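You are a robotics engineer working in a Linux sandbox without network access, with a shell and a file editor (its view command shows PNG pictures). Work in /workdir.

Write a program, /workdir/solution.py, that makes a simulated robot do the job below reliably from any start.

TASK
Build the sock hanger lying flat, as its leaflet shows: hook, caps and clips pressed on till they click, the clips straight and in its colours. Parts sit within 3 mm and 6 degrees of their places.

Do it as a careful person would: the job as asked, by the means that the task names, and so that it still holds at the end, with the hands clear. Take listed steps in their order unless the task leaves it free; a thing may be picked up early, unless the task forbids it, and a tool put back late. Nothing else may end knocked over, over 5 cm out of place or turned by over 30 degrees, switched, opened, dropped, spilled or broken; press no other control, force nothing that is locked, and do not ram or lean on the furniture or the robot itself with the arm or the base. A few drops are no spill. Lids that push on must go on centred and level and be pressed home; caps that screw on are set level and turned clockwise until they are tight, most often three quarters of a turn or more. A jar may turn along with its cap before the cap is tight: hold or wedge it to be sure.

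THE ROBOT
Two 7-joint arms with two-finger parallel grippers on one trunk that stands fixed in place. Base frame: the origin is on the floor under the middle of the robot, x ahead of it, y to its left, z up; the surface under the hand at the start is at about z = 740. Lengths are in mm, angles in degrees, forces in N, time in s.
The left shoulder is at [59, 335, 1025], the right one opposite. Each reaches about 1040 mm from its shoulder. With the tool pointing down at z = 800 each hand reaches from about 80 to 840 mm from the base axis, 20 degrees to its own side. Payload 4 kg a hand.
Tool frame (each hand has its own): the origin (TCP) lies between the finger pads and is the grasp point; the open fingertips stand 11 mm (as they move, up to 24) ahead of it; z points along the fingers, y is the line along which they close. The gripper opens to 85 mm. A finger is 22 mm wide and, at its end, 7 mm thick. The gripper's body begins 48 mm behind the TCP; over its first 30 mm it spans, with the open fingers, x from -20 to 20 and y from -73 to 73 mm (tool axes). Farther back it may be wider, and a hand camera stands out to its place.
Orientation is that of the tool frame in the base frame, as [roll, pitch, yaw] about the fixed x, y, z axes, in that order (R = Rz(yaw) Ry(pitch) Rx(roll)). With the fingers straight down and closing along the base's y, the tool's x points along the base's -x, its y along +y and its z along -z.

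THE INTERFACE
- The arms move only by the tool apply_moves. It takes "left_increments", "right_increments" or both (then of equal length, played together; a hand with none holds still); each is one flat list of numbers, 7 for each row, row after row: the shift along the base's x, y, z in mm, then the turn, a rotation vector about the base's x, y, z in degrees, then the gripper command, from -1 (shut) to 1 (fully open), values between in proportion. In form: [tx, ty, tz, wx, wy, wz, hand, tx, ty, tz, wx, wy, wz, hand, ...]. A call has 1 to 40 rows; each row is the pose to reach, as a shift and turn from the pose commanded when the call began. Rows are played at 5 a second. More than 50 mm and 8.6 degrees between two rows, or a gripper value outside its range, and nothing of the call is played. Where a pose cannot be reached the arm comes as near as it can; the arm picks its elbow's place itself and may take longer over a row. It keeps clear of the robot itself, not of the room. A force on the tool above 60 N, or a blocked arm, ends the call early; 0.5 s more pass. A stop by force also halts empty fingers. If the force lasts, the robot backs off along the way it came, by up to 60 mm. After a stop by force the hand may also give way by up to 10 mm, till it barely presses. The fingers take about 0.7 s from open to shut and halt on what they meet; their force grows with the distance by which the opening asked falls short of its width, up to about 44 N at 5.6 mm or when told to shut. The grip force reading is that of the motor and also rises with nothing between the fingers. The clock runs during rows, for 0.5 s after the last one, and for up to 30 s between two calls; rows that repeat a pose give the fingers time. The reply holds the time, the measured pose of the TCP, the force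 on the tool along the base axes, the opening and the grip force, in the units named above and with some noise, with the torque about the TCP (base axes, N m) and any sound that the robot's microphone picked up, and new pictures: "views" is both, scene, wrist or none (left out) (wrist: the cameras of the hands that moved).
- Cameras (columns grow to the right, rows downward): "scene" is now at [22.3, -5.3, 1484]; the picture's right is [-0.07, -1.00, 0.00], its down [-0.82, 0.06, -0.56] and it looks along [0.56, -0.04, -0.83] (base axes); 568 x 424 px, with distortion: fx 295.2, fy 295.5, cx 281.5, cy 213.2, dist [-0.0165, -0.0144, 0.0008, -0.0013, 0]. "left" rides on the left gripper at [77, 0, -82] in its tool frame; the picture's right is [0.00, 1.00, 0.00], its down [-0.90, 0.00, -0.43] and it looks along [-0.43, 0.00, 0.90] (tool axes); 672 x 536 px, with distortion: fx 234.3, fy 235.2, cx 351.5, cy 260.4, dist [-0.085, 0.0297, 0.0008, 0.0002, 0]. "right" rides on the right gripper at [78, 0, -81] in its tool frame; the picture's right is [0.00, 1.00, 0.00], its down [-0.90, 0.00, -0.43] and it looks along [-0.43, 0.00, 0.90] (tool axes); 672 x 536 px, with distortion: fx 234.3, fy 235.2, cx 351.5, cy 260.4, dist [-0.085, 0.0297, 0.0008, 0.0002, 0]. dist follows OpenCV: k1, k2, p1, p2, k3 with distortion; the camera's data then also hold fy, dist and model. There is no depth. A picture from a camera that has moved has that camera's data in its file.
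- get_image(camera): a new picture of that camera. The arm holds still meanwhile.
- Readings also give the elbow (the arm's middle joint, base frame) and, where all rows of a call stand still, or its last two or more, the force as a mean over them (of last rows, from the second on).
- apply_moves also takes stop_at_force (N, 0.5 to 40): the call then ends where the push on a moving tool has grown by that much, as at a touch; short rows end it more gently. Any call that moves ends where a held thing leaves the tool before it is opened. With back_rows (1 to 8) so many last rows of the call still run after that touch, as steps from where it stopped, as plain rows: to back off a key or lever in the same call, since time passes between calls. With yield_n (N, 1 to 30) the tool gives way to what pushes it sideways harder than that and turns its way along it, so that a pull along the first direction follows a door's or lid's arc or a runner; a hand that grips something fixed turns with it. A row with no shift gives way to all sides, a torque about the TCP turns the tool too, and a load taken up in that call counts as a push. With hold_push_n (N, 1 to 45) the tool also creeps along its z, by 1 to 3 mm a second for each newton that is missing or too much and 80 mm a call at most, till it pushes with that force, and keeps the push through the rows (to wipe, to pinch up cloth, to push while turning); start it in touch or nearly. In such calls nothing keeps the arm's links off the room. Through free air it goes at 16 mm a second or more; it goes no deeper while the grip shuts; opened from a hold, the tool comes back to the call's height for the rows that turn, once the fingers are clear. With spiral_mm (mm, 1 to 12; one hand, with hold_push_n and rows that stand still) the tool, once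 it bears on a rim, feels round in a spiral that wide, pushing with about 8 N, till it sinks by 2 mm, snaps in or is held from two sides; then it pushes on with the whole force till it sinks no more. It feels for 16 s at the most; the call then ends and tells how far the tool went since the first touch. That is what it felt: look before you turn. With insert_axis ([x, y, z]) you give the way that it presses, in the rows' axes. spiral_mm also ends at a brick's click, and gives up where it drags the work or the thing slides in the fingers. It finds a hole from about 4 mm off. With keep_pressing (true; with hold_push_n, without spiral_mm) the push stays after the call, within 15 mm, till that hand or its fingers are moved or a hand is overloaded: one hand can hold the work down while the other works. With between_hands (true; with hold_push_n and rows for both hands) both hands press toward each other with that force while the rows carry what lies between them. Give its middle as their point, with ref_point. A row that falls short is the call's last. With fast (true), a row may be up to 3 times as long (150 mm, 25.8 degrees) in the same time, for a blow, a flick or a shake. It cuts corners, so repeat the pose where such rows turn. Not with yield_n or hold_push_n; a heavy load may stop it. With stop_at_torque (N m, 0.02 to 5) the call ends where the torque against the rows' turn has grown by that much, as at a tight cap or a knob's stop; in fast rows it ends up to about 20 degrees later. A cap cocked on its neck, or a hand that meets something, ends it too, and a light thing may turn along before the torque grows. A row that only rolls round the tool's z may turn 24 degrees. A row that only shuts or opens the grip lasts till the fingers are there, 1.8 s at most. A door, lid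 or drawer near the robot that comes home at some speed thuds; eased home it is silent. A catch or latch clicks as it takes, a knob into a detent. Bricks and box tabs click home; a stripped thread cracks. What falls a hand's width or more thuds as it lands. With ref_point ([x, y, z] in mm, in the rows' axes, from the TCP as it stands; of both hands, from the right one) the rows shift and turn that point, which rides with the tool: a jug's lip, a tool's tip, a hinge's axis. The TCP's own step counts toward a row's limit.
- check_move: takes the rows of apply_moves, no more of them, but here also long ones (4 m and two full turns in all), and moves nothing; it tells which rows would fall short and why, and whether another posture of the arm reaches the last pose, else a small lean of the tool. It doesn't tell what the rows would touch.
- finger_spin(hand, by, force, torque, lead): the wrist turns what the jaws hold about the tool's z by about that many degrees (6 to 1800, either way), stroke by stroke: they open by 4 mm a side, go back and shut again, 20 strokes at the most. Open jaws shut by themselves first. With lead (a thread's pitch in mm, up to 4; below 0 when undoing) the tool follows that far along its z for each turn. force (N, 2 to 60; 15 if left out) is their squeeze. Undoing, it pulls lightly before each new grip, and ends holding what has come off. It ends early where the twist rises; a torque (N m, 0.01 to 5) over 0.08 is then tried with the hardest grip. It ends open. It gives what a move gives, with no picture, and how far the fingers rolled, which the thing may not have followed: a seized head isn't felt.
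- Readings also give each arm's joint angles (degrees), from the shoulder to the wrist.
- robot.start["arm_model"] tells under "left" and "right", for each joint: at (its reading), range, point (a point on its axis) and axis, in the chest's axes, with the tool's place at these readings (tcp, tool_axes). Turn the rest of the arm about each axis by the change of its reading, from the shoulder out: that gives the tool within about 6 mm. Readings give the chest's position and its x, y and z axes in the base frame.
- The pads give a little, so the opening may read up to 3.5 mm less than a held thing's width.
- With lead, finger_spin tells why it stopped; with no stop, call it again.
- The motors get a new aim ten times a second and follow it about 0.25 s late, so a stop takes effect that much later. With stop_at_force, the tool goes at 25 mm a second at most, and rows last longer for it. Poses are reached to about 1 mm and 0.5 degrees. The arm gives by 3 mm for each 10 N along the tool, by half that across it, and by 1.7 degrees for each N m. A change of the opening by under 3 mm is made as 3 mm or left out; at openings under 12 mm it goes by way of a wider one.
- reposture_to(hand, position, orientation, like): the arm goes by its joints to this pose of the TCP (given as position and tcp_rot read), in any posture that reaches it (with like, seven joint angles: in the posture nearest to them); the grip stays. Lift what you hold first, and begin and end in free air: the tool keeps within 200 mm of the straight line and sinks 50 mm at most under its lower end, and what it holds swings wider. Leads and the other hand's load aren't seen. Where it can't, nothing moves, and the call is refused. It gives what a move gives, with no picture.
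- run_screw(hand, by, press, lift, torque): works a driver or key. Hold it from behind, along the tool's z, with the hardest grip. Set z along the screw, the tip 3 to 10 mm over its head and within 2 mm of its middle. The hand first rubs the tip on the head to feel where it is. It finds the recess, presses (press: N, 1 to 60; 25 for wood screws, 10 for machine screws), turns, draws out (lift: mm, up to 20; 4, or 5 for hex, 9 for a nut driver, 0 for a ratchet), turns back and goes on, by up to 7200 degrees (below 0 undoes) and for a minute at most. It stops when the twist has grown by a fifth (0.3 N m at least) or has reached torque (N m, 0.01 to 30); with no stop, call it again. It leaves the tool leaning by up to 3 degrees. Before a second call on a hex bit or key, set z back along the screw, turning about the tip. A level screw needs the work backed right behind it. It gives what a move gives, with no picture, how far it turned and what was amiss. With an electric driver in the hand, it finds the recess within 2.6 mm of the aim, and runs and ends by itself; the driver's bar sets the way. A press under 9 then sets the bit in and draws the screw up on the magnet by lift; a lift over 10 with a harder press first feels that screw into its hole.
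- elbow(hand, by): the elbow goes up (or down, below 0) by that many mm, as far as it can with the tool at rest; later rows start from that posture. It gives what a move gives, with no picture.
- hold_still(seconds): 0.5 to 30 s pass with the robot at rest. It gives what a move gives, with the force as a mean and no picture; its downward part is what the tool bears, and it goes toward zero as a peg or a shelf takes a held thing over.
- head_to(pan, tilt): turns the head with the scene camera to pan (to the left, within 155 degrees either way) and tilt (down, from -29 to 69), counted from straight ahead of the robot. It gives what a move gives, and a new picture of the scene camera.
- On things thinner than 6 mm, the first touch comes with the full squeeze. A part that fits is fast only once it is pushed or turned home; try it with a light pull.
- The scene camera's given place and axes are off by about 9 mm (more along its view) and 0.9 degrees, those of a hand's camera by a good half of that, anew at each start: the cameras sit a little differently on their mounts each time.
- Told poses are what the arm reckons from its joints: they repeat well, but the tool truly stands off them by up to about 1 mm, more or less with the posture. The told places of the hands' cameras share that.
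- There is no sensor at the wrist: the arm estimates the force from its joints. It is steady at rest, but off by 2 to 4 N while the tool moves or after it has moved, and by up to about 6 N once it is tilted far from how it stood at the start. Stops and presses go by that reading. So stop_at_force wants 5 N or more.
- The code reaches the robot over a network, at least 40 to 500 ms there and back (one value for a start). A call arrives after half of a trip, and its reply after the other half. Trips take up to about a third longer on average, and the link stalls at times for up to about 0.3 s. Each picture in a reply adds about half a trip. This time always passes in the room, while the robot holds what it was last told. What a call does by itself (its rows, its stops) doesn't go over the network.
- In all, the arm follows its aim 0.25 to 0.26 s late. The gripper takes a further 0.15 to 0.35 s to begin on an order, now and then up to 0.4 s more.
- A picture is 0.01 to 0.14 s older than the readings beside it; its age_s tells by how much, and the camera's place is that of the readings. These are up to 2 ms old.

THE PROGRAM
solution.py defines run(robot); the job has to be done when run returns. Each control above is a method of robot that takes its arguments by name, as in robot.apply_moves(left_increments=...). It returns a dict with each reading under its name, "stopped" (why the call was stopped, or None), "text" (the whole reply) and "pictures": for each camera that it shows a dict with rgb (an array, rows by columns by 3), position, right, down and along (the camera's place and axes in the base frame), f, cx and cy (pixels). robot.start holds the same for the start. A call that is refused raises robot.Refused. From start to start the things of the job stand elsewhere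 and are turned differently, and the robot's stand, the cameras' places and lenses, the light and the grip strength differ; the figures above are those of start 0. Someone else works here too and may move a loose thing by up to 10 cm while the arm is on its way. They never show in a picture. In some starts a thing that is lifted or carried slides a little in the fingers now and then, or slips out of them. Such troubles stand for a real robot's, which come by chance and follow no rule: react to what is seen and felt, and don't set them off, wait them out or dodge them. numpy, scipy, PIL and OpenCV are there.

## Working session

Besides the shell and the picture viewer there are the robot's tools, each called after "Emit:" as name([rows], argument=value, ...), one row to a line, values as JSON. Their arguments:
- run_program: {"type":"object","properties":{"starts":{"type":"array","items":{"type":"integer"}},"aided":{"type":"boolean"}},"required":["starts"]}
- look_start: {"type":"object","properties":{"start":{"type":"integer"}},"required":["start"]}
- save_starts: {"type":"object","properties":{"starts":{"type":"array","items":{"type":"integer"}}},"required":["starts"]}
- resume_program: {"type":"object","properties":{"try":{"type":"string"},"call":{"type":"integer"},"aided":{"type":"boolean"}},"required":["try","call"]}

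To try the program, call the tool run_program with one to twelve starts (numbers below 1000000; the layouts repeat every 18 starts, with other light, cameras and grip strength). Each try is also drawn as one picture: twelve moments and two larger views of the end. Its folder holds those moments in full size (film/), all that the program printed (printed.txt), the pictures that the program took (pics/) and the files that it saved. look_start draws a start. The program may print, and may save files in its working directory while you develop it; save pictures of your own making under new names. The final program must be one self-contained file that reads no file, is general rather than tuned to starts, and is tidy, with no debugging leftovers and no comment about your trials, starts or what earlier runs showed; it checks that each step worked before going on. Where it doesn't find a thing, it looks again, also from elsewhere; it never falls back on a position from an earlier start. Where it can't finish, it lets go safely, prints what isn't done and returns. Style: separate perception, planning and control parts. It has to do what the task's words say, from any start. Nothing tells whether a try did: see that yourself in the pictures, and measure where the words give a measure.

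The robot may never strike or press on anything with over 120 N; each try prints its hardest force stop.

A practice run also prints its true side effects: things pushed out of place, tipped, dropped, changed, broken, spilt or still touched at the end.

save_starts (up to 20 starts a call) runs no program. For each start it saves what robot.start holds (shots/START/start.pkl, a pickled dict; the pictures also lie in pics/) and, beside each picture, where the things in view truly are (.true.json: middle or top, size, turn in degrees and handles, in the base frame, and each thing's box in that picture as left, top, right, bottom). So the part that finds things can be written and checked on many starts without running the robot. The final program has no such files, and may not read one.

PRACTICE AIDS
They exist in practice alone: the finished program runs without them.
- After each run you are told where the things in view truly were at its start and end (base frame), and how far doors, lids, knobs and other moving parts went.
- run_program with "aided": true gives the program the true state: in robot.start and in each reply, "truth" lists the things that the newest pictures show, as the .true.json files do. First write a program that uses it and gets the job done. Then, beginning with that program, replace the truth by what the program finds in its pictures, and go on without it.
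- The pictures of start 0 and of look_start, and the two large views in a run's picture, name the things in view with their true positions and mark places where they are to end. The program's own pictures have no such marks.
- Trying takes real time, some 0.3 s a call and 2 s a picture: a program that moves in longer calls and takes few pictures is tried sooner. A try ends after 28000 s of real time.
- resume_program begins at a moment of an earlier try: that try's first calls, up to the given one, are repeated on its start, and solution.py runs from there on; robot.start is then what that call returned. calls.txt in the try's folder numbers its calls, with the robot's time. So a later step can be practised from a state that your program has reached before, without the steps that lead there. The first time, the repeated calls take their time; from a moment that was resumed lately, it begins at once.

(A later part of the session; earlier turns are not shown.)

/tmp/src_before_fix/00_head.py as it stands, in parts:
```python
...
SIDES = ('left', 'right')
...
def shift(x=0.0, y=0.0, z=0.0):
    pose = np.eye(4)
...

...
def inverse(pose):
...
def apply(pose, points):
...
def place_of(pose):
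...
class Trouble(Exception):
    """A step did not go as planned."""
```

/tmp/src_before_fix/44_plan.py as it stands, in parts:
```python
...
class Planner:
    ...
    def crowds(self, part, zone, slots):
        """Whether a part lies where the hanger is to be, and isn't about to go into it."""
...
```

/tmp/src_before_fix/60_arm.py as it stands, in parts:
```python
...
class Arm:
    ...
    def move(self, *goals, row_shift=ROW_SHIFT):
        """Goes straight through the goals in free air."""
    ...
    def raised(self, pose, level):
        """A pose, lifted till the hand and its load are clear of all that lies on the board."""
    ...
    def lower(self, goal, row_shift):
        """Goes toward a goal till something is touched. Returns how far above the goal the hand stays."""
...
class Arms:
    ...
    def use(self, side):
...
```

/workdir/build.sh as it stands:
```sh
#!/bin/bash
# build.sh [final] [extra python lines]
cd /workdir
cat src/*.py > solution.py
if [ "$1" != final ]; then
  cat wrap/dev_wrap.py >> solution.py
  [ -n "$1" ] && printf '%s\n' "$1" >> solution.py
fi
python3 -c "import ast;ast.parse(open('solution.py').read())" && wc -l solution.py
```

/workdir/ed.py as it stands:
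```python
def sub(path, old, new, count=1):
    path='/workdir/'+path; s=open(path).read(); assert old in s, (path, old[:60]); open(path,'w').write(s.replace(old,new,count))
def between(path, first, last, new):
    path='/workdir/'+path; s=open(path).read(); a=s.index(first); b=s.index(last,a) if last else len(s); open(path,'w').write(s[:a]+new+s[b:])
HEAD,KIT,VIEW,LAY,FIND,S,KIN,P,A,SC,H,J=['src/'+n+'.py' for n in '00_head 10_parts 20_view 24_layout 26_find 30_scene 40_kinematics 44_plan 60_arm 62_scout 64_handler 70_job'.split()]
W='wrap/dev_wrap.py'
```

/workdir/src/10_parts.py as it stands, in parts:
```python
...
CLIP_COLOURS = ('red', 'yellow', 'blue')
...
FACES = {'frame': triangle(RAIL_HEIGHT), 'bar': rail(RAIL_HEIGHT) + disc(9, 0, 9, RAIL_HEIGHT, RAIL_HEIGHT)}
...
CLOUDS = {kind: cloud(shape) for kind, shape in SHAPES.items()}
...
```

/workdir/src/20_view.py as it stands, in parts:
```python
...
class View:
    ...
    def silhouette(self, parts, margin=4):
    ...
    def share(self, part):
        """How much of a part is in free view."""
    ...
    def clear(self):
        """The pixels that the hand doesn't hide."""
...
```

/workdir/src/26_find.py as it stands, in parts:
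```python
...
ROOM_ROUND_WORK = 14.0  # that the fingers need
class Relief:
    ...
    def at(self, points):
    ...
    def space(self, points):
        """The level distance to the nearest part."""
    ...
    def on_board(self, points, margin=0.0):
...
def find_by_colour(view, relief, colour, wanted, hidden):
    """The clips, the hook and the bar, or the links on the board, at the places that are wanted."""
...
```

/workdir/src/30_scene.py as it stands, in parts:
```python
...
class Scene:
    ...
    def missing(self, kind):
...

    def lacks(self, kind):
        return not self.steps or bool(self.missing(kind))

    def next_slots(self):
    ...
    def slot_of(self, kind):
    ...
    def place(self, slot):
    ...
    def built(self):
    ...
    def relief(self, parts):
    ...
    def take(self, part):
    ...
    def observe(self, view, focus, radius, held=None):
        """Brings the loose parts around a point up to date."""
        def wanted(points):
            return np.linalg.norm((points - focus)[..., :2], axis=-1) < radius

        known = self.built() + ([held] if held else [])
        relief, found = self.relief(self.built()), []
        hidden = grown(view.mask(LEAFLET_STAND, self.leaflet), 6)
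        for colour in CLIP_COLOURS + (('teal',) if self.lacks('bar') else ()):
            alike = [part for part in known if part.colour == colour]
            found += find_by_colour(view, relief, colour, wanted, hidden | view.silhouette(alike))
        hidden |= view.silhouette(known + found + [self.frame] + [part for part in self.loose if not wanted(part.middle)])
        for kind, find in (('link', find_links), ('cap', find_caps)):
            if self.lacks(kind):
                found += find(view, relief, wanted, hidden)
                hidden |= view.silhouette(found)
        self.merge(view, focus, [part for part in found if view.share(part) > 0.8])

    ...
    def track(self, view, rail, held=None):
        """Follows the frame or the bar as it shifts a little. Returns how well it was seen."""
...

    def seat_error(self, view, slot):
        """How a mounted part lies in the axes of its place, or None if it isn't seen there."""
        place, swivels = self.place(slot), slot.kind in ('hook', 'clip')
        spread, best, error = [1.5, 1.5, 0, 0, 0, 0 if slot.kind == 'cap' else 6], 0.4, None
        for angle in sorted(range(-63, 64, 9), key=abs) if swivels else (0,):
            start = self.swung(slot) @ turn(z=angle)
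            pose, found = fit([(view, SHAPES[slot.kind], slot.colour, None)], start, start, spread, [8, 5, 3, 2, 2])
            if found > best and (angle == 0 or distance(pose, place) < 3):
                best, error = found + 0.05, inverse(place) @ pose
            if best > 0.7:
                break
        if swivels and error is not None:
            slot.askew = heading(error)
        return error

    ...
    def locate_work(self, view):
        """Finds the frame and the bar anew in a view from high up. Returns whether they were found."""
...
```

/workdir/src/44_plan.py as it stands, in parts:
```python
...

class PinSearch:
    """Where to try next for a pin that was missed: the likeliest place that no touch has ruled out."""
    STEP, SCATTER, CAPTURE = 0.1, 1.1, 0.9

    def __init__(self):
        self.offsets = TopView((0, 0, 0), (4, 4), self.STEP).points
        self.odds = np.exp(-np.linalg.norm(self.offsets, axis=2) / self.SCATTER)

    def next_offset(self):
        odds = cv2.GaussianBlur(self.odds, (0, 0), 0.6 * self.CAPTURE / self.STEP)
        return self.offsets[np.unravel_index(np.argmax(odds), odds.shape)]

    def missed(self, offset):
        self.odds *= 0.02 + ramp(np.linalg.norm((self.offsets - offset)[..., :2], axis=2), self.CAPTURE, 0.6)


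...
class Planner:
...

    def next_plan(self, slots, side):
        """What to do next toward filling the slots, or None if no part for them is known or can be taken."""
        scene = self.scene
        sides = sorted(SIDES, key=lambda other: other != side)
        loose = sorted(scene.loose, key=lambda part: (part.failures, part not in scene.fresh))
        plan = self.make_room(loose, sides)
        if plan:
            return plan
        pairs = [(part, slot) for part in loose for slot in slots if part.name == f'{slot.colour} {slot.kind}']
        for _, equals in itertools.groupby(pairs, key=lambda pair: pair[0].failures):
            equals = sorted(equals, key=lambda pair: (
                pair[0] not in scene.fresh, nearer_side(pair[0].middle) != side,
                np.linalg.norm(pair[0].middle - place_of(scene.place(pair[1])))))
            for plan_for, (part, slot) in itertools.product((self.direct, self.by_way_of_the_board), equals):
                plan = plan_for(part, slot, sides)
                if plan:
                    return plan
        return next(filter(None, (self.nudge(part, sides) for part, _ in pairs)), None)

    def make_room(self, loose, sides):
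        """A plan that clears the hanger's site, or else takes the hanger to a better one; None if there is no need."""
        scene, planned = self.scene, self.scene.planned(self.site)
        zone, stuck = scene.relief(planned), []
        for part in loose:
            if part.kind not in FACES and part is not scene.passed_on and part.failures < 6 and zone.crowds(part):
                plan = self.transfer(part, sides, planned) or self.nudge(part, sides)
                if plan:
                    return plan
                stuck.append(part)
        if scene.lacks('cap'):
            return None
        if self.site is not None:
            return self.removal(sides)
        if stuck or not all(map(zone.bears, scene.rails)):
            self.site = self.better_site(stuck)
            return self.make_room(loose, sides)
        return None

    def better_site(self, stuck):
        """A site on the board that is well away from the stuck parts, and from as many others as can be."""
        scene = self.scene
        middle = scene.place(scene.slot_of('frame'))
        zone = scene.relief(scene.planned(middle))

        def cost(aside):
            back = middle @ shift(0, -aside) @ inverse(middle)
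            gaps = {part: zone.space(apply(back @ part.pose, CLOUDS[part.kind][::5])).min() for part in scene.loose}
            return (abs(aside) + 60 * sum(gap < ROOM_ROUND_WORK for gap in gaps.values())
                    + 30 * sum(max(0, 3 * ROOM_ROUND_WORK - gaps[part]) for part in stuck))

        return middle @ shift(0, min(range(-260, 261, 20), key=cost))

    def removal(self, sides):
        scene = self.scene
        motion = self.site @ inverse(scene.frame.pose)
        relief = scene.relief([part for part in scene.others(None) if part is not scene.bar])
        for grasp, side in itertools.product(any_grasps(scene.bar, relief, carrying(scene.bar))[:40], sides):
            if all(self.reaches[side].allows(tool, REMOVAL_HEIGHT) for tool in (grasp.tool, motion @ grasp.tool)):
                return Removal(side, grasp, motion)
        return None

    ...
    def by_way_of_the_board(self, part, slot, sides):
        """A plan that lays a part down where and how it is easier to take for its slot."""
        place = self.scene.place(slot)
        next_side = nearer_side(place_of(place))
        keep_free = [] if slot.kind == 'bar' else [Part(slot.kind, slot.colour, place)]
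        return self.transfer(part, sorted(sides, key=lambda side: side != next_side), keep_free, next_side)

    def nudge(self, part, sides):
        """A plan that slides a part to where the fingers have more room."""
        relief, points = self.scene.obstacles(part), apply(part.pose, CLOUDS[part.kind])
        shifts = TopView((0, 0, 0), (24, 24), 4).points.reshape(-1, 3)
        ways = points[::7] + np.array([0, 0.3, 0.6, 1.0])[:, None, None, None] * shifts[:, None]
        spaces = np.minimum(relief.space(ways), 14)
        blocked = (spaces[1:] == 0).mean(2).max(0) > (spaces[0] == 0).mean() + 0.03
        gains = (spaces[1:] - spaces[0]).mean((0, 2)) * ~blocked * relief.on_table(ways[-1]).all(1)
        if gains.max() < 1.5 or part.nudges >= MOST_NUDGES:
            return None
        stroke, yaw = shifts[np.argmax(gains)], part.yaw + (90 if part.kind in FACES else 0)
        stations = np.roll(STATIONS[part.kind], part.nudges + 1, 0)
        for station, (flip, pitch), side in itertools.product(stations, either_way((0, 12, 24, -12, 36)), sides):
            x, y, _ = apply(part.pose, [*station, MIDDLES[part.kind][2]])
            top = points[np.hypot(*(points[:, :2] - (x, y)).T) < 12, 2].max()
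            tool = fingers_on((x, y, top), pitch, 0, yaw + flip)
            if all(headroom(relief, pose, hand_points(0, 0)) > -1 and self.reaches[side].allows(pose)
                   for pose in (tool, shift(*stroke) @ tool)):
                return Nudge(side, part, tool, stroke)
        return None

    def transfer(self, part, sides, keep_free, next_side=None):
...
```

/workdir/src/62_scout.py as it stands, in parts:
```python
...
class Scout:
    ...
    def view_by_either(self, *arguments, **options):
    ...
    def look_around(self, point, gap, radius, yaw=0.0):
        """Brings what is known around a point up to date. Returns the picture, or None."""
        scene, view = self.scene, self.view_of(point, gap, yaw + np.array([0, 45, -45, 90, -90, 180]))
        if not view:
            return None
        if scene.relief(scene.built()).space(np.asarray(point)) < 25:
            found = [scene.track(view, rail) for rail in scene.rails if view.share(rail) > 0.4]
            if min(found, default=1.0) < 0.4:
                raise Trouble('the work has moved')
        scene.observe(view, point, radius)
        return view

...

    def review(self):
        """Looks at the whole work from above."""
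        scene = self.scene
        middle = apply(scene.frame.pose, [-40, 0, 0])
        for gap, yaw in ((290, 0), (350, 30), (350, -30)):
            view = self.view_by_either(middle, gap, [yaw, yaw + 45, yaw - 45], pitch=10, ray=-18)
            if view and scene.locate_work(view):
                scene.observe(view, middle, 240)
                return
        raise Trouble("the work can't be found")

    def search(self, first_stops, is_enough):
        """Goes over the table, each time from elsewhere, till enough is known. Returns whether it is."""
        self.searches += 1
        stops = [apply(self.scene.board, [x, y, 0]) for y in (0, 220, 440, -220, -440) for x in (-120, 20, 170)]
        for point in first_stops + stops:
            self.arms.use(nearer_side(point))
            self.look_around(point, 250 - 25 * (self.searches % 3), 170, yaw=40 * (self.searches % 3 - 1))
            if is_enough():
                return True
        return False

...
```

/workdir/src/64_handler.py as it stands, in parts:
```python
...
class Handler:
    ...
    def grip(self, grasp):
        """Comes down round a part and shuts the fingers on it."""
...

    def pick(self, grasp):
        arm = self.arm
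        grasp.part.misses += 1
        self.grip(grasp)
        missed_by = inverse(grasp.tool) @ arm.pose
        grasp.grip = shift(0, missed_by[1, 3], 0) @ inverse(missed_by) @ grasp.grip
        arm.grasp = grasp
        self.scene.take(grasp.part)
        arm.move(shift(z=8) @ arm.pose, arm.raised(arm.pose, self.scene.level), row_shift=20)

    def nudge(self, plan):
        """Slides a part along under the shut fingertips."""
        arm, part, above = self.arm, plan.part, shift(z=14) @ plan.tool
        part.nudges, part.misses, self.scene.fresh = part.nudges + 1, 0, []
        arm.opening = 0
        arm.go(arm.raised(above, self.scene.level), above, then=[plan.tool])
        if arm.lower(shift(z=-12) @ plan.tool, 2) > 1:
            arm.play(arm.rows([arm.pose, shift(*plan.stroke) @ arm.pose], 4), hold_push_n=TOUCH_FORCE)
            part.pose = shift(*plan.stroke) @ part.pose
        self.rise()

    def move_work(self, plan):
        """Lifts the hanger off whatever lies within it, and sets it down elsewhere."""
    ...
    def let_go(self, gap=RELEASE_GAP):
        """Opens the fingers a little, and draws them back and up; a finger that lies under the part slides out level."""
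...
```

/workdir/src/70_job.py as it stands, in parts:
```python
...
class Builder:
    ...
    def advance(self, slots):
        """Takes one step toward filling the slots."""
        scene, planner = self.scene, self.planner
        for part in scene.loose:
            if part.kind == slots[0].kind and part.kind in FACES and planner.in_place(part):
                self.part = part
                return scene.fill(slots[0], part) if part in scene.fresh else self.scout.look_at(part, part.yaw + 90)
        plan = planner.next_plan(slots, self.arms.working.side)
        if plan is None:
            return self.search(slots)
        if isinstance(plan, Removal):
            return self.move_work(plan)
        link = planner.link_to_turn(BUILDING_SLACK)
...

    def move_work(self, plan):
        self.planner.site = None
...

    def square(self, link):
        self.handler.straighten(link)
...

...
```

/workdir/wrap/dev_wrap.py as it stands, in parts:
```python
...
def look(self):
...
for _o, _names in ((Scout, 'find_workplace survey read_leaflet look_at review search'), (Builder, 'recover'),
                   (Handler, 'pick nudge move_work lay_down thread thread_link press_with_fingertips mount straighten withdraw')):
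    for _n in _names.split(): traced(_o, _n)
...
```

```bash
cd /workdir && ./lg 029 1 70 | grep -vE "seat the|picture" | cut -c1-170; ./sm 029
```

```text
< next_plan Removal(left G(teal bar r0 [554.0 35.4 h-0.3] s0.00 tool[558.5 43.7 777.2 y-90.3 p42.0 r-0.0] w27.0 o53.0) by [-6.8 118.3 0.0 h-0.1]) (0.5s)
#1 1058s r 13 [249.4 -400.2 1000.0 y-0.1 p0.2 r-0.0] F [1. 1. 1.] w84.8
> move_work Removal(left G(teal bar r0 [554.0 35.4 h-0.3] s0.00 tool[558.5 43.7 777.2 y-90.3 p42.0 r-0.0] w27.0 o53.0) by [-6.8 118.3 0.0 h-0.1])
 #2 1062s l 18 [558.1 43.5 856.9 y-90.1 p41.9 r-0.2] F [ 0. -1. -1.] w84.8
 #3 1064s l 5 [558.6 43.9 801.7 y-90.1 p41.9 r-0.2] F [-0. -0. -1.] w53.5
 #4 1066s l 8 [558.8 43.0 777.5 y-90.1 p41.9 r-0.2] F [ 1. -1. -1.] w53.5 s8
 #5 1068s l 1 [559.1 43.3 777.7 y-90.1 p41.7 r0.0] F [ 0. -0. -1.] w26.8
 #6 1074s l 27 [551.5 161.5 796.6 y-90.5 p41.9 r-0.0] F [ 1. -0. -4.] w26.8
 #7 1077s l 8 [552.3 161.8 778.1 y-90.7 p41.9 r0.2] F [-0. -0. -1.] w26.8 s8
 #8 1078s l 1 [552.0 161.6 777.8 y-90.7 p41.9 r0.2] F [-1. -0. -1.] w35.5
 #9 1080s l 7 [552.2 176.5 815.7 y-90.6 p41.9 r0.3] F [ 0. 0. -2.] w35.5
> review
 #10 1084s l 17 [579.3 155.2 942.2 y-0.2 p10.1 r0.3] F [ 0. 0. -1.] w85.2
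 track frame 0.93 [644.2 153.4 h-0.7] moved [4.1 -1.8 0.0 h-0.7]
 track bar 0.94 [548.0 153.3 h-0.8] moved [0.8 0.3 0.0 h-0.4]
 track frame 0.95 [644.2 153.4 h-0.7] moved [-0.0 0.0 0.0 h0.0]
 track bar 0.94 [548.0 153.3 h-0.8] moved [0.0 0.0 0.0 h0.0]
 observe view12 [600.16 155.24 748.95] 240 (0.2s)
< next_plan Plan(left G(blue clip r0 [630.6 -59.6 h-1.3] s0.84 tool[604.2 -59.0 777.3 y-1.3 p12.0 r-0.0] w18.6 o34.6) -> <the bar's clip 6>) (0.1s)
> look_at blue clip r0 [630.6 -59.6 h-1.3] s0.84 -1.31
 #12 1087s l 7 [577.5 -59.4 837.8 y-1.0 p12.2 r-0.0] F [-0. -2. -0.] w85.2
 observe view14 [588.66 -58.61 755.95] 110 (0.2s)
 fresh blue clip r0 [630.3 -58.9 h-1.0] s0.87 moved [-0.35 0.71 0. ]
< next_plan Plan(left G(blue clip r0 [630.3 -58.9 h-1.0] s0.87 tool[603.9 -58.4 777.3 y-1.0 p12.0 r-0.0] w18.6 o34.6) -> <the bar's clip 6>) (0.0s)
> pick G(blue clip r0 [630.3 -58.9 h-1.0] s0.87 tool[603.9 -58.4 777.3 y-1.0 p12.0 r-0.0] w18.6 o34.6)
 #14 1090s l 2 [577.7 -59.4 880.1 y-1.0 p12.3 r-0.2] F [ 0. -1. -1.] w35.2
 #15 1092s l reposture_to [578.0 -59.0 880.2 y-1.0 p12.2 r-0.2] F [ 0. -0. -2.] w35.2
 #16 1094s l 6 [603.5 -58.5 801.2 y-1.0 p12.2 r-0.2] F [-0. -1. -2.] w35.2
 #17 1096s l 7 [604.0 -58.9 776.9 y-1.1 p11.8 r0.2] F [ 1. -2. -2.] w35.2 s8
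 #18 1098s l 1 [604.0 -59.0 777.1 y-1.1 p11.8 r0.2] F [ 1. -2. -2.] w18.4
 #19 1100s l 6 [604.2 -59.3 819.3 y-1.1 p11.8 r0.2] F [ 1. -0. -2.] w18.4
> mount <the bar's clip 6>
 #20 1102s l 8 [503.7 39.1 799.3 y-1.1 p11.8 r0.2] F [ 1. 0. -2.] w18.4
 held blue clip r0 [530.7 38.3 772.3 h-2.0 t0.8] s0.84 moved [ 0.67 -0.35 1.15] [ 0.32 -0.74 -0.92]
 track bar 0.94 [547.4 152.5 h-0.8] moved [-0.6 -0.8 0.0 h0.0]
 #22 1104s l 2 [519.0 38.2 799.2 y0.4 p11.3 r-0.3] F [ 0. -0. -2.] w18.4
 > thread [519.2 38.0 787.3 y0.1 p11.1 r-0.1] [519.2 38.0 776.3 y0.1 p11.1 r-0.1] 3
 #23 1105s l 2 [518.8 38.6 787.1 y0.3 p11.0 r-0.0] F [ 0. -1. -2.] w18.4
 #24 1107s l 5 [519.7 38.0 787.0 y0.3 p11.0 r-0.0] F [ 0. -0. -1.] w18.4
 #25 1109s l 9 [519.7 37.7 778.7 y-0.1 p11.3 r-0.0] F [0. 0. 4.] w18.4 s8
 < thread True (0.0s)
 #26 1111s l 4 [520.2 37.5 778.4 y-0.1 p11.6 r-0.1] F [-2. 0. 8.] w18.4 s8
 > press [533.02 37.52 763.68]
 #27 1113s l 8 [520.3 37.7 777.3 y-0.2 p11.7 r-0.0] F [-1. 2. 35.] w18.4 H32 HEARD snap
 #28 1115s l 8 [520.3 37.6 777.4 y-0.2 p11.6 r-0.0] F [-0. 0. 3.] w18.4 H2
 > fill <the bar's clip 6> blue clip r0 [545.8 37.5 h-0.8] s0.87
 #29 1117s l 1 [520.1 36.8 775.3 y-0.2 p11.4 r-0.2] F [-0. -1. -0.] w26.8
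 #30 1118s l 6 [520.3 36.6 815.6 y-0.2 p11.4 r-0.2] F [ 0. -2. -2.] w26.8
 #31 1121s l 1 [520.1 36.7 815.7 y-0.2 p11.4 r-0.2] F [-0. -2. -2.] w85.2
 track bar 0.95 [547.6 151.6 h-0.5] moved [0.2 -0.9 0.0 h0.3]
#33 1123s l 6 [671.4 153.8 852.1 y-0.7 p11.9 r-0.1] F [-0. -0. -1.] w85.2
track frame 0.94 [644.2 153.6 h-0.6] moved [0.0 0.2 0.0 h0.1]
track bar 0.98 [547.8 151.9 h-0.4] moved [0.2 0.3 0.0 h0.1]
#35 1125s l 5 [546.2 239.4 853.3 y-0.7 p12.0 r-0.1] F [ 1. 0. -1.] w85.2
track frame 0.94 [644.4 153.3 h-0.7] moved [0.1 -0.3 0.0 h-0.1]
track bar 0.92 [548.1 152.4 h-0.5] moved [0.3 0.5 0.0 h-0.1]

4:> move_work Removal(left G(teal bar r0 [554 35 h-0] [y-90 p42 r-0] w27 o53) by [-6 118 0 h-0])
30:blue clip r0 [630 -58 h-1] [y-1 p12 r-0] w18 o34) -> <the bar's clip 6>
98:INSPECTED hook 0 -0 h0; left link -1 -0 h1; frame's left cap 0 0 h-0; frame's clip 1 0 0 h0; frame's clip 2 -0 0 h0; frame's clip 3 0 -0 h-0; right link -0 -1 h1; fram
99:> straighten <the right link>
159:INSPECTED hook 0 -0 h0; left link -1 0 h0; frame's left cap 0 0 h0; frame's clip 1 0 0 h0; frame's clip 2 -0 -0 h0; frame's clip 3 0 -0 h-0; right link -0 -0 h0; fram
163:END 66 calls 1163 s; cpu 4
```

View /workdir/runs/029_start35/film.png

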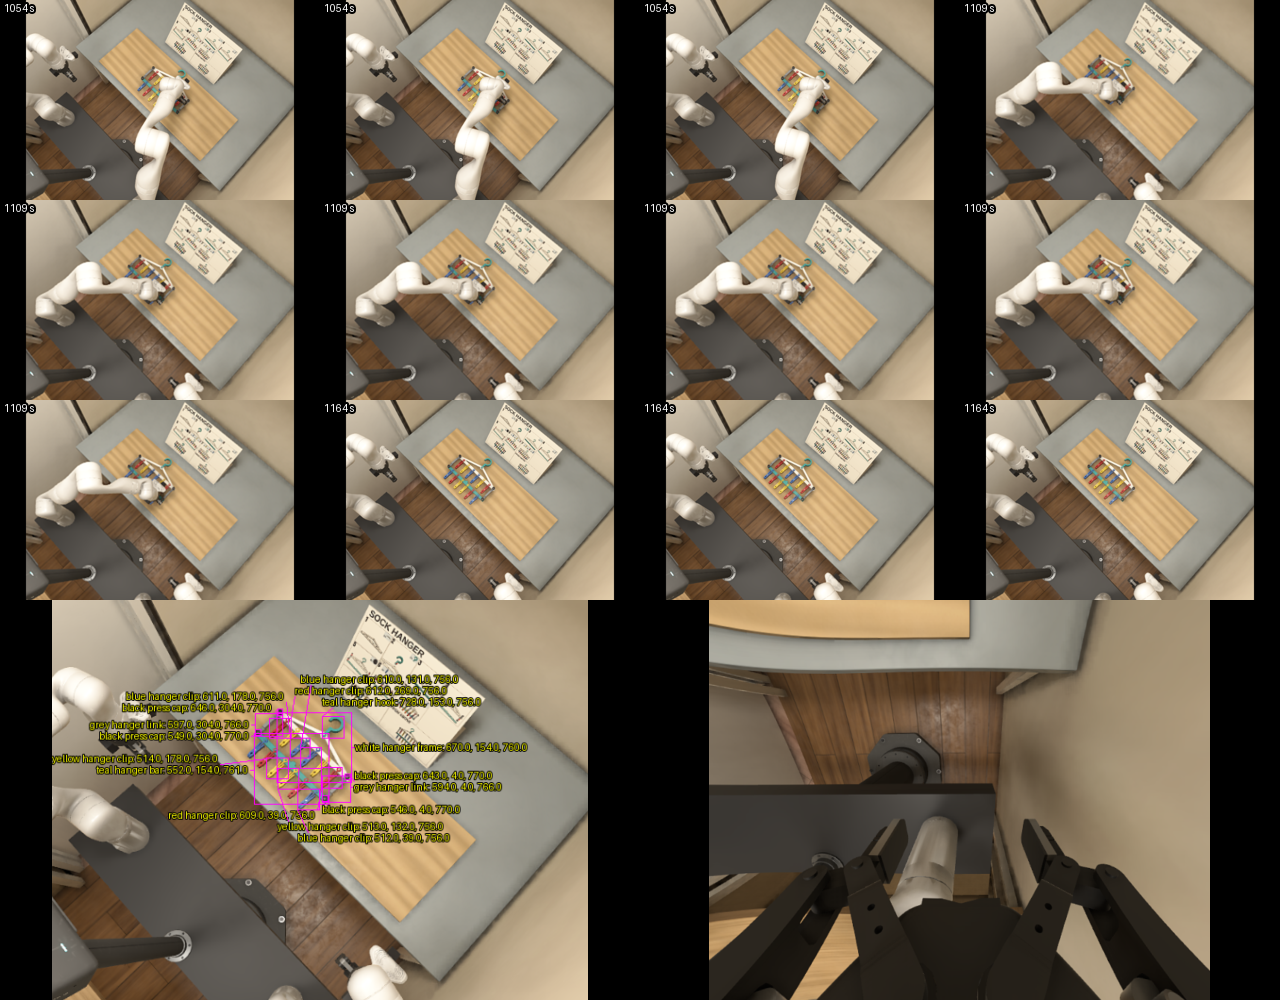

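```bash
cd /workdir && python3 rs.py 023_start10 456 && grep -n "^45[3-7]\b" runs/023_start10/calls.txt | cut -c1-100
```

```text
2739 solution.py
453:453 766.5 s apply_moves
454:454 766.6 s get_image
455:455 768.9 s apply_moves
456:456 769.0 s get_image
457:457 771.1 s apply_moves
```

Emit:
resume_program(try="023_start10", call=456)

```text
start 10: the program ran to its end; ended at 1079 s after 199 calls; force stops 0; side effects: sh yoke on the floor; sh bar on the floor; sh hook on the floor; sh link0 on the floor; sh cap0 on the floor; sh cap2 on the floor; picture: runs/030_start10/film.png
truly, at the start (base frame, mm): white hanger frame middle [665.0, 35.0, 760.0], turned -90.0 degrees; teal hanger bar middle [479.0, 35.0, 760.0], turned -90.0 degrees; grey hanger link middle [773.0, 480.0, 754.0], turned -71.0 degrees; grey hanger link middle [758.0, -413.0, 753.0], turned 75.0 degrees; teal hanger hook middle [834.0, -217.0, 747.0], turned -142.0 degrees; black press cap middle [745.0, 304.0, 755.0], turned -25.0 degrees; black press cap middle [825.0, 202.0, 746.0], turned -53.0 degrees; black press cap middle [800.0, -19.0, 746.0], turned 57.0 degrees; black press cap middle [717.0, -206.0, 755.0], turned 111.0 degrees; red hanger clip middle [602.0, 216.0, 756.0], turned 8.0 degrees; yellow hanger clip middle [456.0, -301.0, 756.0], turned -46.0 degrees; blue hanger clip middle [545.0, 297.0, 756.0], turned 18.0 degrees; blue hanger clip middle [563.0, -81.0, 756.0], turned -41.0 degrees; yellow hanger clip middle [505.0, -409.0, 756.0], turned -152.0 degrees; red hanger clip middle [600.0, 416.0, 756.0], turned 1.0 degrees; blue hanger clip middle [482.0, -218.0, 756.0], turned -98.0 degrees
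truly, at the end (base frame, mm): white hanger frame middle [272.0, 272.0, 11.0], turned -169.0 degrees; teal hanger bar middle [270.0, 390.0, 12.0], turned -169.0 degrees; grey hanger link middle [416.0, 374.0, 17.0], turned 179.0 degrees; grey hanger link middle [121.0, 318.0, 16.0], turned 0.0 degrees; teal hanger hook middle [283.0, 215.0, 7.0], turned -170.0 degrees; black press cap middle [415.0, 325.0, 21.0], turned -104.0 degrees; black press cap middle [416.0, 422.0, 21.0], turned -130.0 degrees; red hanger clip middle [374.0, 352.0, 7.0], turned -169.0 degrees; yellow hanger clip middle [329.0, 343.0, 7.0], turned -169.0 degrees; blue hanger clip middle [239.0, 327.0, 7.0], turned -169.0 degrees; blue hanger clip middle [284.0, 335.0, 7.0], turned -169.0 degrees; yellow hanger clip middle [551.0, -26.0, 756.0], turned -91.0 degrees; red hanger clip middle [148.0, 310.0, 7.0], turned -169.0 degrees; blue hanger clip middle [150.0, 406.0, 7.0], turned -169.0 degrees; red hanger clip middle [330.0, 440.0, 7.0], turned -169.0 degrees; yellow hanger clip middle [194.0, 318.0, 7.0], turned -170.0 degrees
Trouble: the pin for the bar's clip 3 wasn't found
Trouble: something lies where the red clip was to go
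Trouble: something lies where the red clip was to go
Trouble: something lies where the red clip was to go
Trouble: the left arm was stopped: stopped in row 26 (left hand): the held thing left the tool; the commanded pose is now the measured one
Trouble: the work can't be found
Trouble: the work can't be found
Trouble: the work can't be found
Trouble: the work can't be found
Stopped: too much went wrong
Not done: the bar's clip 1, the bar's clip 3, the bar's clip 4
```

```bash
cd /workdir && ./sm 030; ./lg 030 1 110 | grep -vE "seat the|picture" | cut -c1-170
```

```text
12:yellow clip r0 [685 11 761 h-0 t10] [y-0 p8 r-0] w19 o45) -> [579 -24 h0]
28:> straighten <the left link>
52:> move_work Removal(left G(teal bar r0 [675 5 h19] [y-70 p8 r-0] w27 o53) by [-94 257 0 h-19])
78:yellow clip r0 [430 249 740 h-85] [y-85 p-4 r10] w15 o41) -> [603 263 h0]
117:yellow clip r0 [602 262 h0] [y0 p12 r-0] w18 o34) -> <the bar's clip 3>
204: !! TROUBLE the pin for the bar's clip 3 wasn't found -> [603 263 h0]
253:red clip r2 [543 -41 773 h2 t90] [y3 p-0 r-0] w14 o40) -> [687 373 755 h0 t36]
265: !! TROUBLE something lies where the red clip was to go -> [603 457 755 h0 t36]
276: !! TROUBLE something lies where the red clip was to go -> [740 239 755 h-60 t36]
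289: !! TROUBLE something lies where the red clip was to go -> [476 354 755 h150 t36]
296: !! TROUBLE  row 26 (left hand): the held thing left the tool
310: !! TROUBLE the work can't be found
323: !! TROUBLE the work can't be found
336: !! TROUBLE the work can't be found
349: !! TROUBLE the work can't be found
350:!! TROUBLE too much went wrong
354:END 199 calls 1078 s; cpu 19
< next_plan Plan(right G(yellow clip r0 [686.0 10.2 763.1 h-1.2 t10.3] s0.00 tool[659.6 10.4 785.1 y-1.2 p8.0 r-0.0] w18.7 o44.7) -> [579.8 -24.8 h0.0]) (0.4s)
> look_at yellow clip r0 [686.0 10.2 763.1 h-1.2 t10.3] s0.00 -1.17
 #1 771s r 4 [633.7 11.0 843.8 y-1.1 p12.1 r0.1] F [ 0. -0. 0.] w85.2
 track frame 0.94 [765.9 39.6 h19.5] moved [-0.3 0.5 0.0 h-0.0]
 track bar 0.97 [668.6 35.4 h19.1] moved [-0.1 0.3 0.0 h-0.0]
 observe view3 [643.42 10.99 762.56] 110 (0.3s)
 fresh yellow clip r0 [685.0 11.5 761.4 h-0.9 t10.9] s0.77 moved [-0.94 1.27 -1.72]
< next_plan Plan(right G(yellow clip r0 [685.0 11.5 761.4 h-0.9 t10.9] s0.77 tool[658.8 11.1 785.1 y-0.9 p8.0 r-0.0] w19.9 o45.9) -> [579.8 -24.8 h0.0]) (0.3s)
> pick G(yellow clip r0 [685.0 11.5 761.4 h-0.9 t10.9] s0.77 tool[658.8 11.1 785.1 y-0.9 p8.0 r-0.0] w19.9 o45.9)
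 #3 774s r 5 [658.7 11.4 808.9 y-0.7 p8.0 r-0.2] F [ 1. -1. 2.] w46.4
 #4 776s r 7 [658.7 11.3 785.4 y-0.7 p8.1 r-0.2] F [ 1. -1. 1.] w46.4 s8
 #5 777s r 1 [658.7 11.3 785.4 y-0.7 p8.1 r-0.2] F [ 1. -1. 1.] w18.4
 #6 779s r 6 [658.6 11.4 826.5 y-0.7 p8.1 r-0.2] F [1. 0. 0.] w18.4
> lay_down [579.8 -24.8 h0.0]
 #7 780s r 4 [557.1 -24.9 820.0 y0.0 p-0.3 r-0.1] F [ 0. -0. -1.] w18.4
 held yellow clip r0 [581.3 -25.0 792.6 h0.2 t0.9] s0.78 moved [ 1.62 -0.27 0.3 ] [-0.01 -0.78 0.42]
 observe view9 [537.78 -24.82 756.47] 100 (0.0s)
 #9 782s r 2 [556.6 -24.7 798.8 y-0.3 p-1.4 r0.1] F [-0. 1. 2.] w18.4
 #10 784s r 7 [556.3 -24.8 776.6 y-0.3 p-1.4 r-0.0] F [ 0. -0. 2.] w18.4 s8
 #11 785s r 1 [556.2 -24.4 776.9 y-0.3 p-1.1 r-0.4] F [-0. -0. 2.] w27.6
 #12 787s r 6 [556.3 -24.4 815.6 y-0.3 p-1.1 r-0.4] F [ 0. 1. -0.] w27.6
< next_plan Plan(right G(yellow clip r0 [579.9 -25.0 h-0.1] s0.77 tool[553.5 -24.9 777.8 y-0.1 p12.0 r-0.0] w18.6 o34.6) -> <the bar's clip 4>) (0.2s)
> straighten <the left link>
 #13 790s r 13 [249.3 -399.3 1000.0 y0.2 p0.0 r0.3] F [1. 1. 1.] w27.6
 #14 794s l 13 [665.6 178.5 816.9 y2.2 p12.1 r0.2] F [ 1. 0. -1.] w85.2
 #15 795s l 1 [665.4 178.7 817.0 y2.3 p12.1 r0.2] F [ 1. 0. -1.] w85.2
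 track frame 0.96 [765.9 37.4 h19.4] moved [-0.7 -2.1 0.0 h-0.0]
 #17 796s l 1 [665.4 178.7 816.9 y2.3 p12.1 r0.2] F [ 1. 0. -1.] w25.6
 #18 797s l 2 [665.6 177.9 806.0 y1.1 p11.7 r-0.1] F [-0. 0. -0.] w25.6
 #19 800s l 8 [666.0 178.4 787.5 y1.2 p12.1 r-0.2] F [0. 0. 0.] w25.6 s8
 #20 801s l 1 [666.0 178.5 787.5 y1.2 p12.0 r-0.1] F [ 0. 0. -0.] w12.0
 #21 803s l 7 [668.7 161.4 787.6 y19.4 p12.1 r-0.0] F [ 1. -1. -1.] w12.0
 #22 804s l 1 [668.7 161.4 787.6 y19.4 p12.1 r-0.0] F [ 1. -1. -1.] w20.8
 #23 806s l 6 [668.4 161.8 816.9 y19.4 p12.1 r-0.0] F [ 3. -1. -0.] w20.8
> review
 #24 808s l 6 [706.7 23.9 942.8 y-0.2 p9.9 r-0.1] F [ 2. -2. 1.] w85.2
 track frame 0.94 [765.9 37.4 h19.7] moved [0.0 0.1 0.0 h0.2]
 track bar 0.96 [675.6 5.7 h19.6] moved [0.3 0.3 0.0 h0.2]
 track frame 0.94 [765.9 37.4 h19.7] moved [-0.0 0.0 0.0 h0.0]
 track bar 0.97 [675.6 5.7 h19.7] moved [0.0 -0.0 0.0 h0.0]
 observe view26 [728.2 24.05 749.47] 240 (0.2s)
< next_plan Removal(left G(teal bar r0 [675.6 5.7 h19.7] s0.00 tool[679.4 8.6 776.5 y-70.3 p8.0 r-0.0] w27.0 o53.0) by [-94.2 257.3 0.0 h-19.6]) (0.1s)
> move_work Removal(left G(teal bar r0 [675.6 5.7 h19.7] s0.00 tool[679.4 8.6 776.5 y-70.3 p8.0 r-0.0] w27.0 o53.0) by [-94.2 257.3 0.0 h-19.6])
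 #26 812s l 11 [679.7 9.2 856.6 y-70.5 p8.2 r0.1] F [ 0. -1. 1.] w85.2
 #27 813s l 5 [679.4 7.9 800.2 y-70.4 p7.8 r0.1] F [-0. -1. 0.] w53.2
 #28 815s l 7 [679.6 8.4 776.7 y-70.4 p7.8 r0.1] F [0. 1. 0.] w53.2 s8
 #29 817s l 1 [679.7 8.2 777.0 y-70.4 p7.9 r0.1] F [0. 1. 1.] w26.8
 #30 823s l 29 [548.1 37.4 795.3 y-89.9 p8.1 r-0.0] F [ 1. 0. -1.] w26.8
 #31 825s l 8 [548.4 38.0 788.0 y-89.9 p8.1 r0.1] F [ 1. -0. -2.] w26.8 s8 STOP es on the row's line, as far along as the tool got
 #32 826s l 1 [548.4 37.9 788.0 y-89.9 p8.1 r0.1] F [ 1. -1. -0.] w35.6
 #33 828s l 5 [548.4 37.1 816.3 y-89.9 p8.1 r0.1] F [ 1. 2. -0.] w35.6
> review
 #34 831s l 13 [578.4 34.6 942.2 y-0.0 p10.0 r-0.3] F [ 1. -1. 1.] w85.2
 track frame 0.92 [641.6 32.8 h0.3] moved [1.8 -2.4 0.0 h0.3]
 track bar 0.83 [542.6 37.6 h-0.6] moved [-1.4 1.8 0.0 h-0.6]
 track frame 0.92 [641.6 32.8 h0.3] moved [0.0 -0.0 0.0 h-0.0]
 track bar 0.83 [542.6 37.7 h-0.6] moved [-0.0 0.1 0.0 h0.0]
 observe view36 [599.74 35.23 749.47] 240 (0.0s)
< next_plan Plan(left G(yellow clip r0 [438.7 251.1 748.1 h-82.4 t23.0] s0.00 tool[432.8 276.3 776.8 y-82.4 p8.0 r-0.0] w22.0 o48.0) -> [603.6 263.2 h0.0]) (0.6s)
> look_at yellow clip r0 [438.7 251.1 748.1 h-82.4 t23.0] s0.00 -82.39
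 #36 836s l 12 [429.5 303.4 834.9 y-82.5 p12.2 r-0.2] F [ 1. -1. 0.] w85.2
 observe view38 [430.88 292.75 752.14] 110 (0.4s)
 fresh yellow clip r0 [430.6 249.4 740.5 h-85.4] s0.74 moved [-8.05 -1.67 -7.68]
< next_plan Plan(left G(yellow clip r0 [430.6 249.4 740.5 h-85.4] s0.74 tool[422.9 292.2 772.6 y-85.1 p-4.0 r10.0] w15.7 o41.7) -> [603.6 263.2 h0.0]) (0.6s)
> pick G(yellow clip r0 [430.6 249.4 740.5 h-85.4] s0.74 tool[422.9 292.2 772.6 y-85.1 p-4.0 r10.0] w15.7 o41.7)
 #38 838s l 3 [429.5 303.7 880.1 y-82.5 p12.0 r0.0] F [ 1. 1. -1.] w41.2
 #39 840s l reposture_to [429.8 303.7 880.3 y-82.6 p12.0 r-0.1] F [ 1. 0. -1.] w41.2
 #40 842s l 7 [422.3 292.0 798.3 y-85.2 p-3.8 r10.0] F [ 1. -1. 1.] w41.2
 #41 844s l 7 [422.9 292.5 774.2 y-85.2 p-3.7 r10.0] F [ 2. -0. 0.] w41.2 s8
 #42 846s l 1 [422.9 292.6 773.8 y-84.7 p-3.8 r10.3] F [ 3. -0. -1.] w21.2
 #43 847s l 2 [423.1 291.8 772.7 y-85.2 p-4.1 r10.1] F [ 1. 0. -0.] w21.2 s8
 #44 848s l 1 [423.0 291.8 772.7 y-85.2 p-4.1 r10.1] F [ 1. 0. -0.] w17.6
 #45 850s l 7 [423.0 291.6 825.7 y-85.2 p-4.1 r10.1] F [ 2. -0. -1.] w17.6
> lay_down [603.6 263.2 h0.0]
 #46 853s l 13 [560.9 263.5 824.0 y0.1 p-4.2 r-0.0] F [ 2. -0. 2.] w17.6
 held yellow clip r0 [603.4 263.5 791.5 h0.4 t0.7] s0.66 moved [-0.3 0. 0.08] [-0.37 -0.64 0.18]
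 observe view48 [561.58 263.2 756.47] 100 (0.0s)
 #48 855s l 2 [561.3 262.9 804.4 y-0.2 p-5.0 r0.5] F [1. 2. 0.] w17.6
 #49 857s l 7 [560.5 263.3 783.6 y-0.1 p-4.9 r0.6] F [1. 1. 4.] w17.6 s8
 #50 858s l 1 [560.4 263.5 782.3 y-0.1 p-4.6 r0.4] F [1. 1. 2.] w27.2
 #51 860s l 6 [560.9 263.7 815.4 y-0.2 p-4.6 r0.4] F [ 1. 1. -1.] w27.2
< next_plan Plan(left G(yellow clip r0 [581.8 -25.9 h-0.2] s0.75 tool[561.7 -30.9 782.9 y179.8 p20.0 r-0.0] w18.0 o34.0) -> [615.5 323.2 h0.0]) (0.4s)
> look_at yellow clip r0 [581.8 -25.9 h-0.2] s0.75 179.85
 #52 862s l 3 [561.1 263.6 880.1 y-0.1 p-4.4 r0.4] F [2. 0. 1.] w85.2
 #53 863s l reposture_to [561.1 263.7 879.8 y-0.2 p-4.5 r0.3] F [ 0. 0. -0.] w85.2
 #54 868s l 22 [551.2 9.2 844.6 y-158.3 p10.1 r0.2] F [2. 0. 2.] w85.2
 #55 870s l 4 [549.5 -25.8 839.2 y179.9 p12.1 r-0.0] F [ 0. -0. 0.] w85.2
 track bar 0.75 [545.4 35.3 h1.0] moved [2.9 -2.4 0.0 h1.6]
 observe view57 [539.8 -25.83 756.47] 110 (0.2s)
 gone yellow clip r0 [581.8 -25.9 h-0.2] s0.75
< next_plan Plan(left G(yellow clip r0 [602.6 263.4 h0.1] s0.74 tool[576.2 263.4 777.8 y0.1 p12.0 r-0.0] w18.6 o34.6) -> <the bar's clip 3>) (0.0s)
> look_at yellow clip r0 [602.6 263.4 h0.1] s0.74 0.12
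 #57 875s l 21 [550.6 238.1 839.4 y-15.3 p12.1 r-0.2] F [ 2. 0. -1.] w85.2
```

```bash
cd /workdir && cat > /tmp/e.py <<'E'
from ed import *
sub(S, """    def lacks(self, kind):
        return not self.steps or bool(self.missing(kind))
""", """    def lacks(self, kind, colour=None):
        return not self.steps or any(colour in (None, slot.colour) for slot in self.missing(kind))
""")
sub(S, """        for colour in CLIP_COLOURS + (('teal',) if self.lacks('bar') else ()):
            alike = [part for part in known if part.colour == colour]
            found += find_by_colour(view, relief, colour, wanted, hidden | view.silhouette(alike))
""", """        for kind, colour in [('clip', colour) for colour in CLIP_COLOURS] + [('bar', 'teal')]:
            if self.lacks(kind, colour):
                alike = [part for part in known if part.colour == colour]
                found += find_by_colour(view, relief, colour, wanted, hidden | view.silhouette(alike))
""")
sub(S, """    def seat_error(self, view, slot):""", """    def work_lies_still(self, view, held=None):
        \"\"\"Whether the frame and the bar lie about where they did, as far as a view shows them.\"\"\"
        return all([self.track(view, rail, held) > 0.4 for rail in self.rails if view.share(rail) > 0.4])

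    def seat_error(self, view, slot):""")
between(SC, "        if scene.relief(scene.built()).space(np.asarray(point)) < 25:", "        scene.observe(view, point, radius)", """        if scene.relief(scene.built()).space(np.asarray(point)) < 25 and not scene.work_lies_still(view):
            raise Trouble('the work has moved')
""")
between(P, "    def make_room(self, loose, sides):", "    def better_site(", '''    def make_room(self, side):
        """A plan that clears the hanger's site, or else takes the hanger to a better one; None if there is no need."""
        scene, planned, sides = self.scene, self.scene.planned(self.site), both_sides(side)
        zone, stuck = scene.relief(planned), []
        for part in self.loose_in_turn():
            awaited = part.kind in FACES or part is scene.passed_on and self.site is None
            if not awaited and part.failures < 6 and zone.crowds(part):
                plan = self.transfer(part, sides, planned) or self.nudge(part, sides)
                if plan:
                    return plan
                stuck.append(part)
        if scene.lacks('cap'):
            return None
        if self.site is not None:
            self.site = None if stuck else self.site
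            return None if stuck else self.removal(sides)
        if stuck or not all(zone.on_board(place_of(scene.place(slot)), 8) for slot in scene.missing('clip')):
            self.site = self.better_site(stuck)
            return self.make_room(side)
        return None

''')
between(P, "    def next_plan(self, slots, side):", "        pairs = [", '''    def loose_in_turn(self):
        return sorted(self.scene.loose, key=lambda part: (part.failures, part not in self.scene.fresh))

    def next_plan(self, slots, side):
        """What to do next toward filling the slots, or None if no part for them is known or can be taken."""
        scene, sides, loose = self.scene, both_sides(side), self.loose_in_turn()
        plan = self.make_room(side)
        if plan:
            return plan
''')
sub(P, """class PinSearch:""", """def both_sides(first):
    return sorted(SIDES, key=lambda side: side != first)


class PinSearch:""")
sub(P, "self.transfer(part, sorted(sides, key=lambda side: side != next_side), keep_free, next_side)", "self.transfer(part, both_sides(next_side), keep_free, next_side)")
between(J, "    def move_work(self, plan):", "    def square(", '''    def move_work(self):
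        """Takes the hanger to its new site, if a fresh look shows that to be clear."""
        self.scout.review()
        self.scout.review_site(self.planner.site)
        plan = self.planner.make_room(self.arms.working.side)
        if isinstance(plan, Removal):
            self.planner.site = None
            self.arms.use(plan.side)
            self.handler.move_work(plan)
            self.scout.review()

''')
sub(J, "return self.move_work(plan)", "return self.move_work()")
between(SC, "    def review(self):", "    def search(", '''    def overviews(self, site):
        """Pictures from above of the hanger's site, each from elsewhere, and the point that they look at."""
        middle = apply(site, [-40, 0, 0])
        for gap, yaw in ((290, 0), (350, 30), (350, -30)):
            view = self.view_by_either(middle, gap, [yaw, yaw + 45, yaw - 45], pitch=10, ray=-18)
            if view:
                yield view, middle

    def review(self):
        """Looks at the whole work."""
        for view, middle in self.overviews(self.scene.frame.pose):
            if self.scene.locate_work(view):
                return self.scene.observe(view, middle, 240)
        raise Trouble("the work can't be found")

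    def review_site(self, site):
        for view, middle in self.overviews(site):
            return self.scene.observe(view, middle, 240)
        raise Trouble("the new site can't be seen")

''')
between(H, "    def pick(self, grasp):", "    def nudge(", '''    def pick(self, grasp):
        arm, scene, part = self.arm, self.scene, grasp.part
        part.misses += 1
        self.grip(grasp)
        missed_by = inverse(grasp.tool) @ arm.pose
        grasp.grip = shift(0, missed_by[1, 3], 0) @ inverse(missed_by) @ grasp.grip
        if part.kind not in FACES and scene.relief(scene.built()).crowds(part):
            self.ease_off_work(grasp)
        arm.grasp = grasp
        scene.take(part)
        arm.move(shift(z=8) @ arm.pose, arm.raised(arm.pose, scene.level), row_shift=20)

    def ease_off_work(self, grasp):
        """Lifts a part that lies by the hanger a little, and puts it back if the hanger comes along."""
        arm, start = self.arm, self.arm.pose
        arm.move(shift(z=20) @ start, row_shift=5)
        if not self.scene.work_lies_still(arm.look(), replace(grasp.part, pose=arm.pose @ grasp.grip)):
            arm.lower(start, 3)
            self.let_go()
            raise Trouble(f'the {grasp.part.name} is caught on the hanger')

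''')
E
python3 /tmp/e.py; grep -n "by_way_of_the_board" src/44_plan.py
```

```text
356:            for plan_for, (part, slot) in itertools.product((self.direct, self.by_way_of_the_board), equals):
431:    def by_way_of_the_board(self, part, slot, sides):
```

```bash
cd /workdir && cat > /tmp/e.py <<'E'
from ed import *
between(P, "    def make_room(self, side):", "    def removal(", '''    def make_room(self, sides):
        """A plan that clears the hanger's site, or else takes the hanger to a better one; None if there is no need."""
        scene, stuck = self.scene, []
        for _ in range(4):
            planned = scene.planned(self.site)
            zone = scene.relief(planned)
            intruders = [part for part in self.loose_in_turn() if self.intrudes(part, zone)]
            for part in intruders:
                plan = self.transfer(part, sides, planned) or self.nudge(part, sides)
                if plan:
                    return plan
            backed = all(zone.on_board(place_of(scene.place(slot)), 8) for slot in scene.missing('clip'))
            if scene.lacks('cap') or not intruders and backed and self.site is None:
                return None
            if not intruders and self.site is not None and (plan := self.removal(sides)):
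                return plan
            stuck += intruders
            self.site = self.better_site(stuck)
        self.site = None
        return None

    def intrudes(self, part, zone):
        """Whether a part lies where the hanger is to be, and isn't about to go into it."""
        awaited = part.kind in FACES or part is self.scene.passed_on and self.site is None
        return not awaited and part.failures < 6 and zone.crowds(part)

    def better_site(self, stuck):
        """A site on the board that is well away from the stuck parts, and from as many others as can be."""
        scene = self.scene
        middle = scene.place(scene.slot_of('frame'))
        work, zone = scene.relief(scene.built()), scene.relief(scene.planned(middle))
        stuck = stuck + list(filter(work.crowds, scene.loose))

        def cost(aside):
            back = middle @ shift(0, -aside) @ inverse(middle)
            gaps = {part: zone.space(apply(back @ part.pose, CLOUDS[part.kind][::5])).min() for part in scene.loose}
            return (abs(aside) + 60 * sum(gap < ROOM_ROUND_WORK for gap in gaps.values())
                    + 30 * sum(max(0, 3 * ROOM_ROUND_WORK - gaps[part]) for part in stuck))

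        return middle @ shift(0, min(range(-260, 261, 20), key=cost))

''')
sub(P, "        plan = self.make_room(side)\n", "        plan = self.make_room(sides)\n")
sub(J, "self.planner.make_room(self.arms.working.side)", "self.planner.make_room(both_sides(self.arms.working.side))")
sub(P, "(self.direct, self.by_way_of_the_board), equals):\n                plan = plan_for(part, slot, sides)", "(self.direct, self.by_way_of_the_board), equals):\n                plan = plan_for(part, slot, sides)")
sub(W, "'pick nudge move_work", "'pick ease_off_work nudge move_work")
E
python3 /tmp/e.py; sed -n 342,362p src/44_plan.py; python3 /tmp/t.py; python3 rs.py 023_start10 456
```

```text
    def loose_in_turn(self):
        return sorted(self.scene.loose, key=lambda part: (part.failures, part not in self.scene.fresh))

    def next_plan(self, slots, side):
        """What to do next toward filling the slots, or None if no part for them is known or can be taken."""
        scene, sides, loose = self.scene, both_sides(side), self.loose_in_turn()
        plan = self.make_room(sides)
        if plan:
            return plan
        pairs = [(part, slot) for part in loose for slot in slots if part.name == f'{slot.colour} {slot.kind}']
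        for _, equals in itertools.groupby(pairs, key=lambda pair: pair[0].failures):
            equals = sorted(equals, key=lambda pair: (
                pair[0] not in scene.fresh, nearer_side(pair[0].middle) != side,
                np.linalg.norm(pair[0].middle - place_of(scene.place(pair[1])))))
            for plan_for, (part, slot) in itertools.product((self.direct, self.by_way_of_the_board), equals):
                plan = plan_for(part, slot, sides)
                if plan:
                    return plan
        return next(filter(None, (self.nudge(part, sides) for part, _ in pairs)), None)

    def make_room(self, sides):
026_start35 3 0 Removal  teal bar site [640.16 155.24 748.95] 0.5
left [558.53  43.69 777.24] -90.3269366434224 26.999999999999993 52.99999999999999 [ -6.76 118.28   0.  ]
026_start35 3 2 Removal  teal bar site [640.16 155.24 748.95] 0.2
left [558.53  43.69 777.24] -90.3269366434224 26.999999999999993 52.99999999999999 [ -6.76 118.28   0.  ]
026_start35 9 0 Removal  teal bar site [640.16 155.24 748.95] 0.5
right [558.94  35.25 776.38] -90.17475754231613 26.999999999999993 52.99999999999999 [ -8.85 114.42   0.  ]
026_start35 9 2 Removal  teal bar site [640.16 155.24 748.95] 0.2
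right [558.94  35.25 776.38] -90.17475754231613 26.999999999999993 52.99999999999999 [ -8.85 114.42   0.  ]
023_start10 459 0 Plan  yellow clip site False 0.3
023_start10 459 2 Nudge [-24 -24   0] yellow clip site False 0.1
2780 solution.py
```

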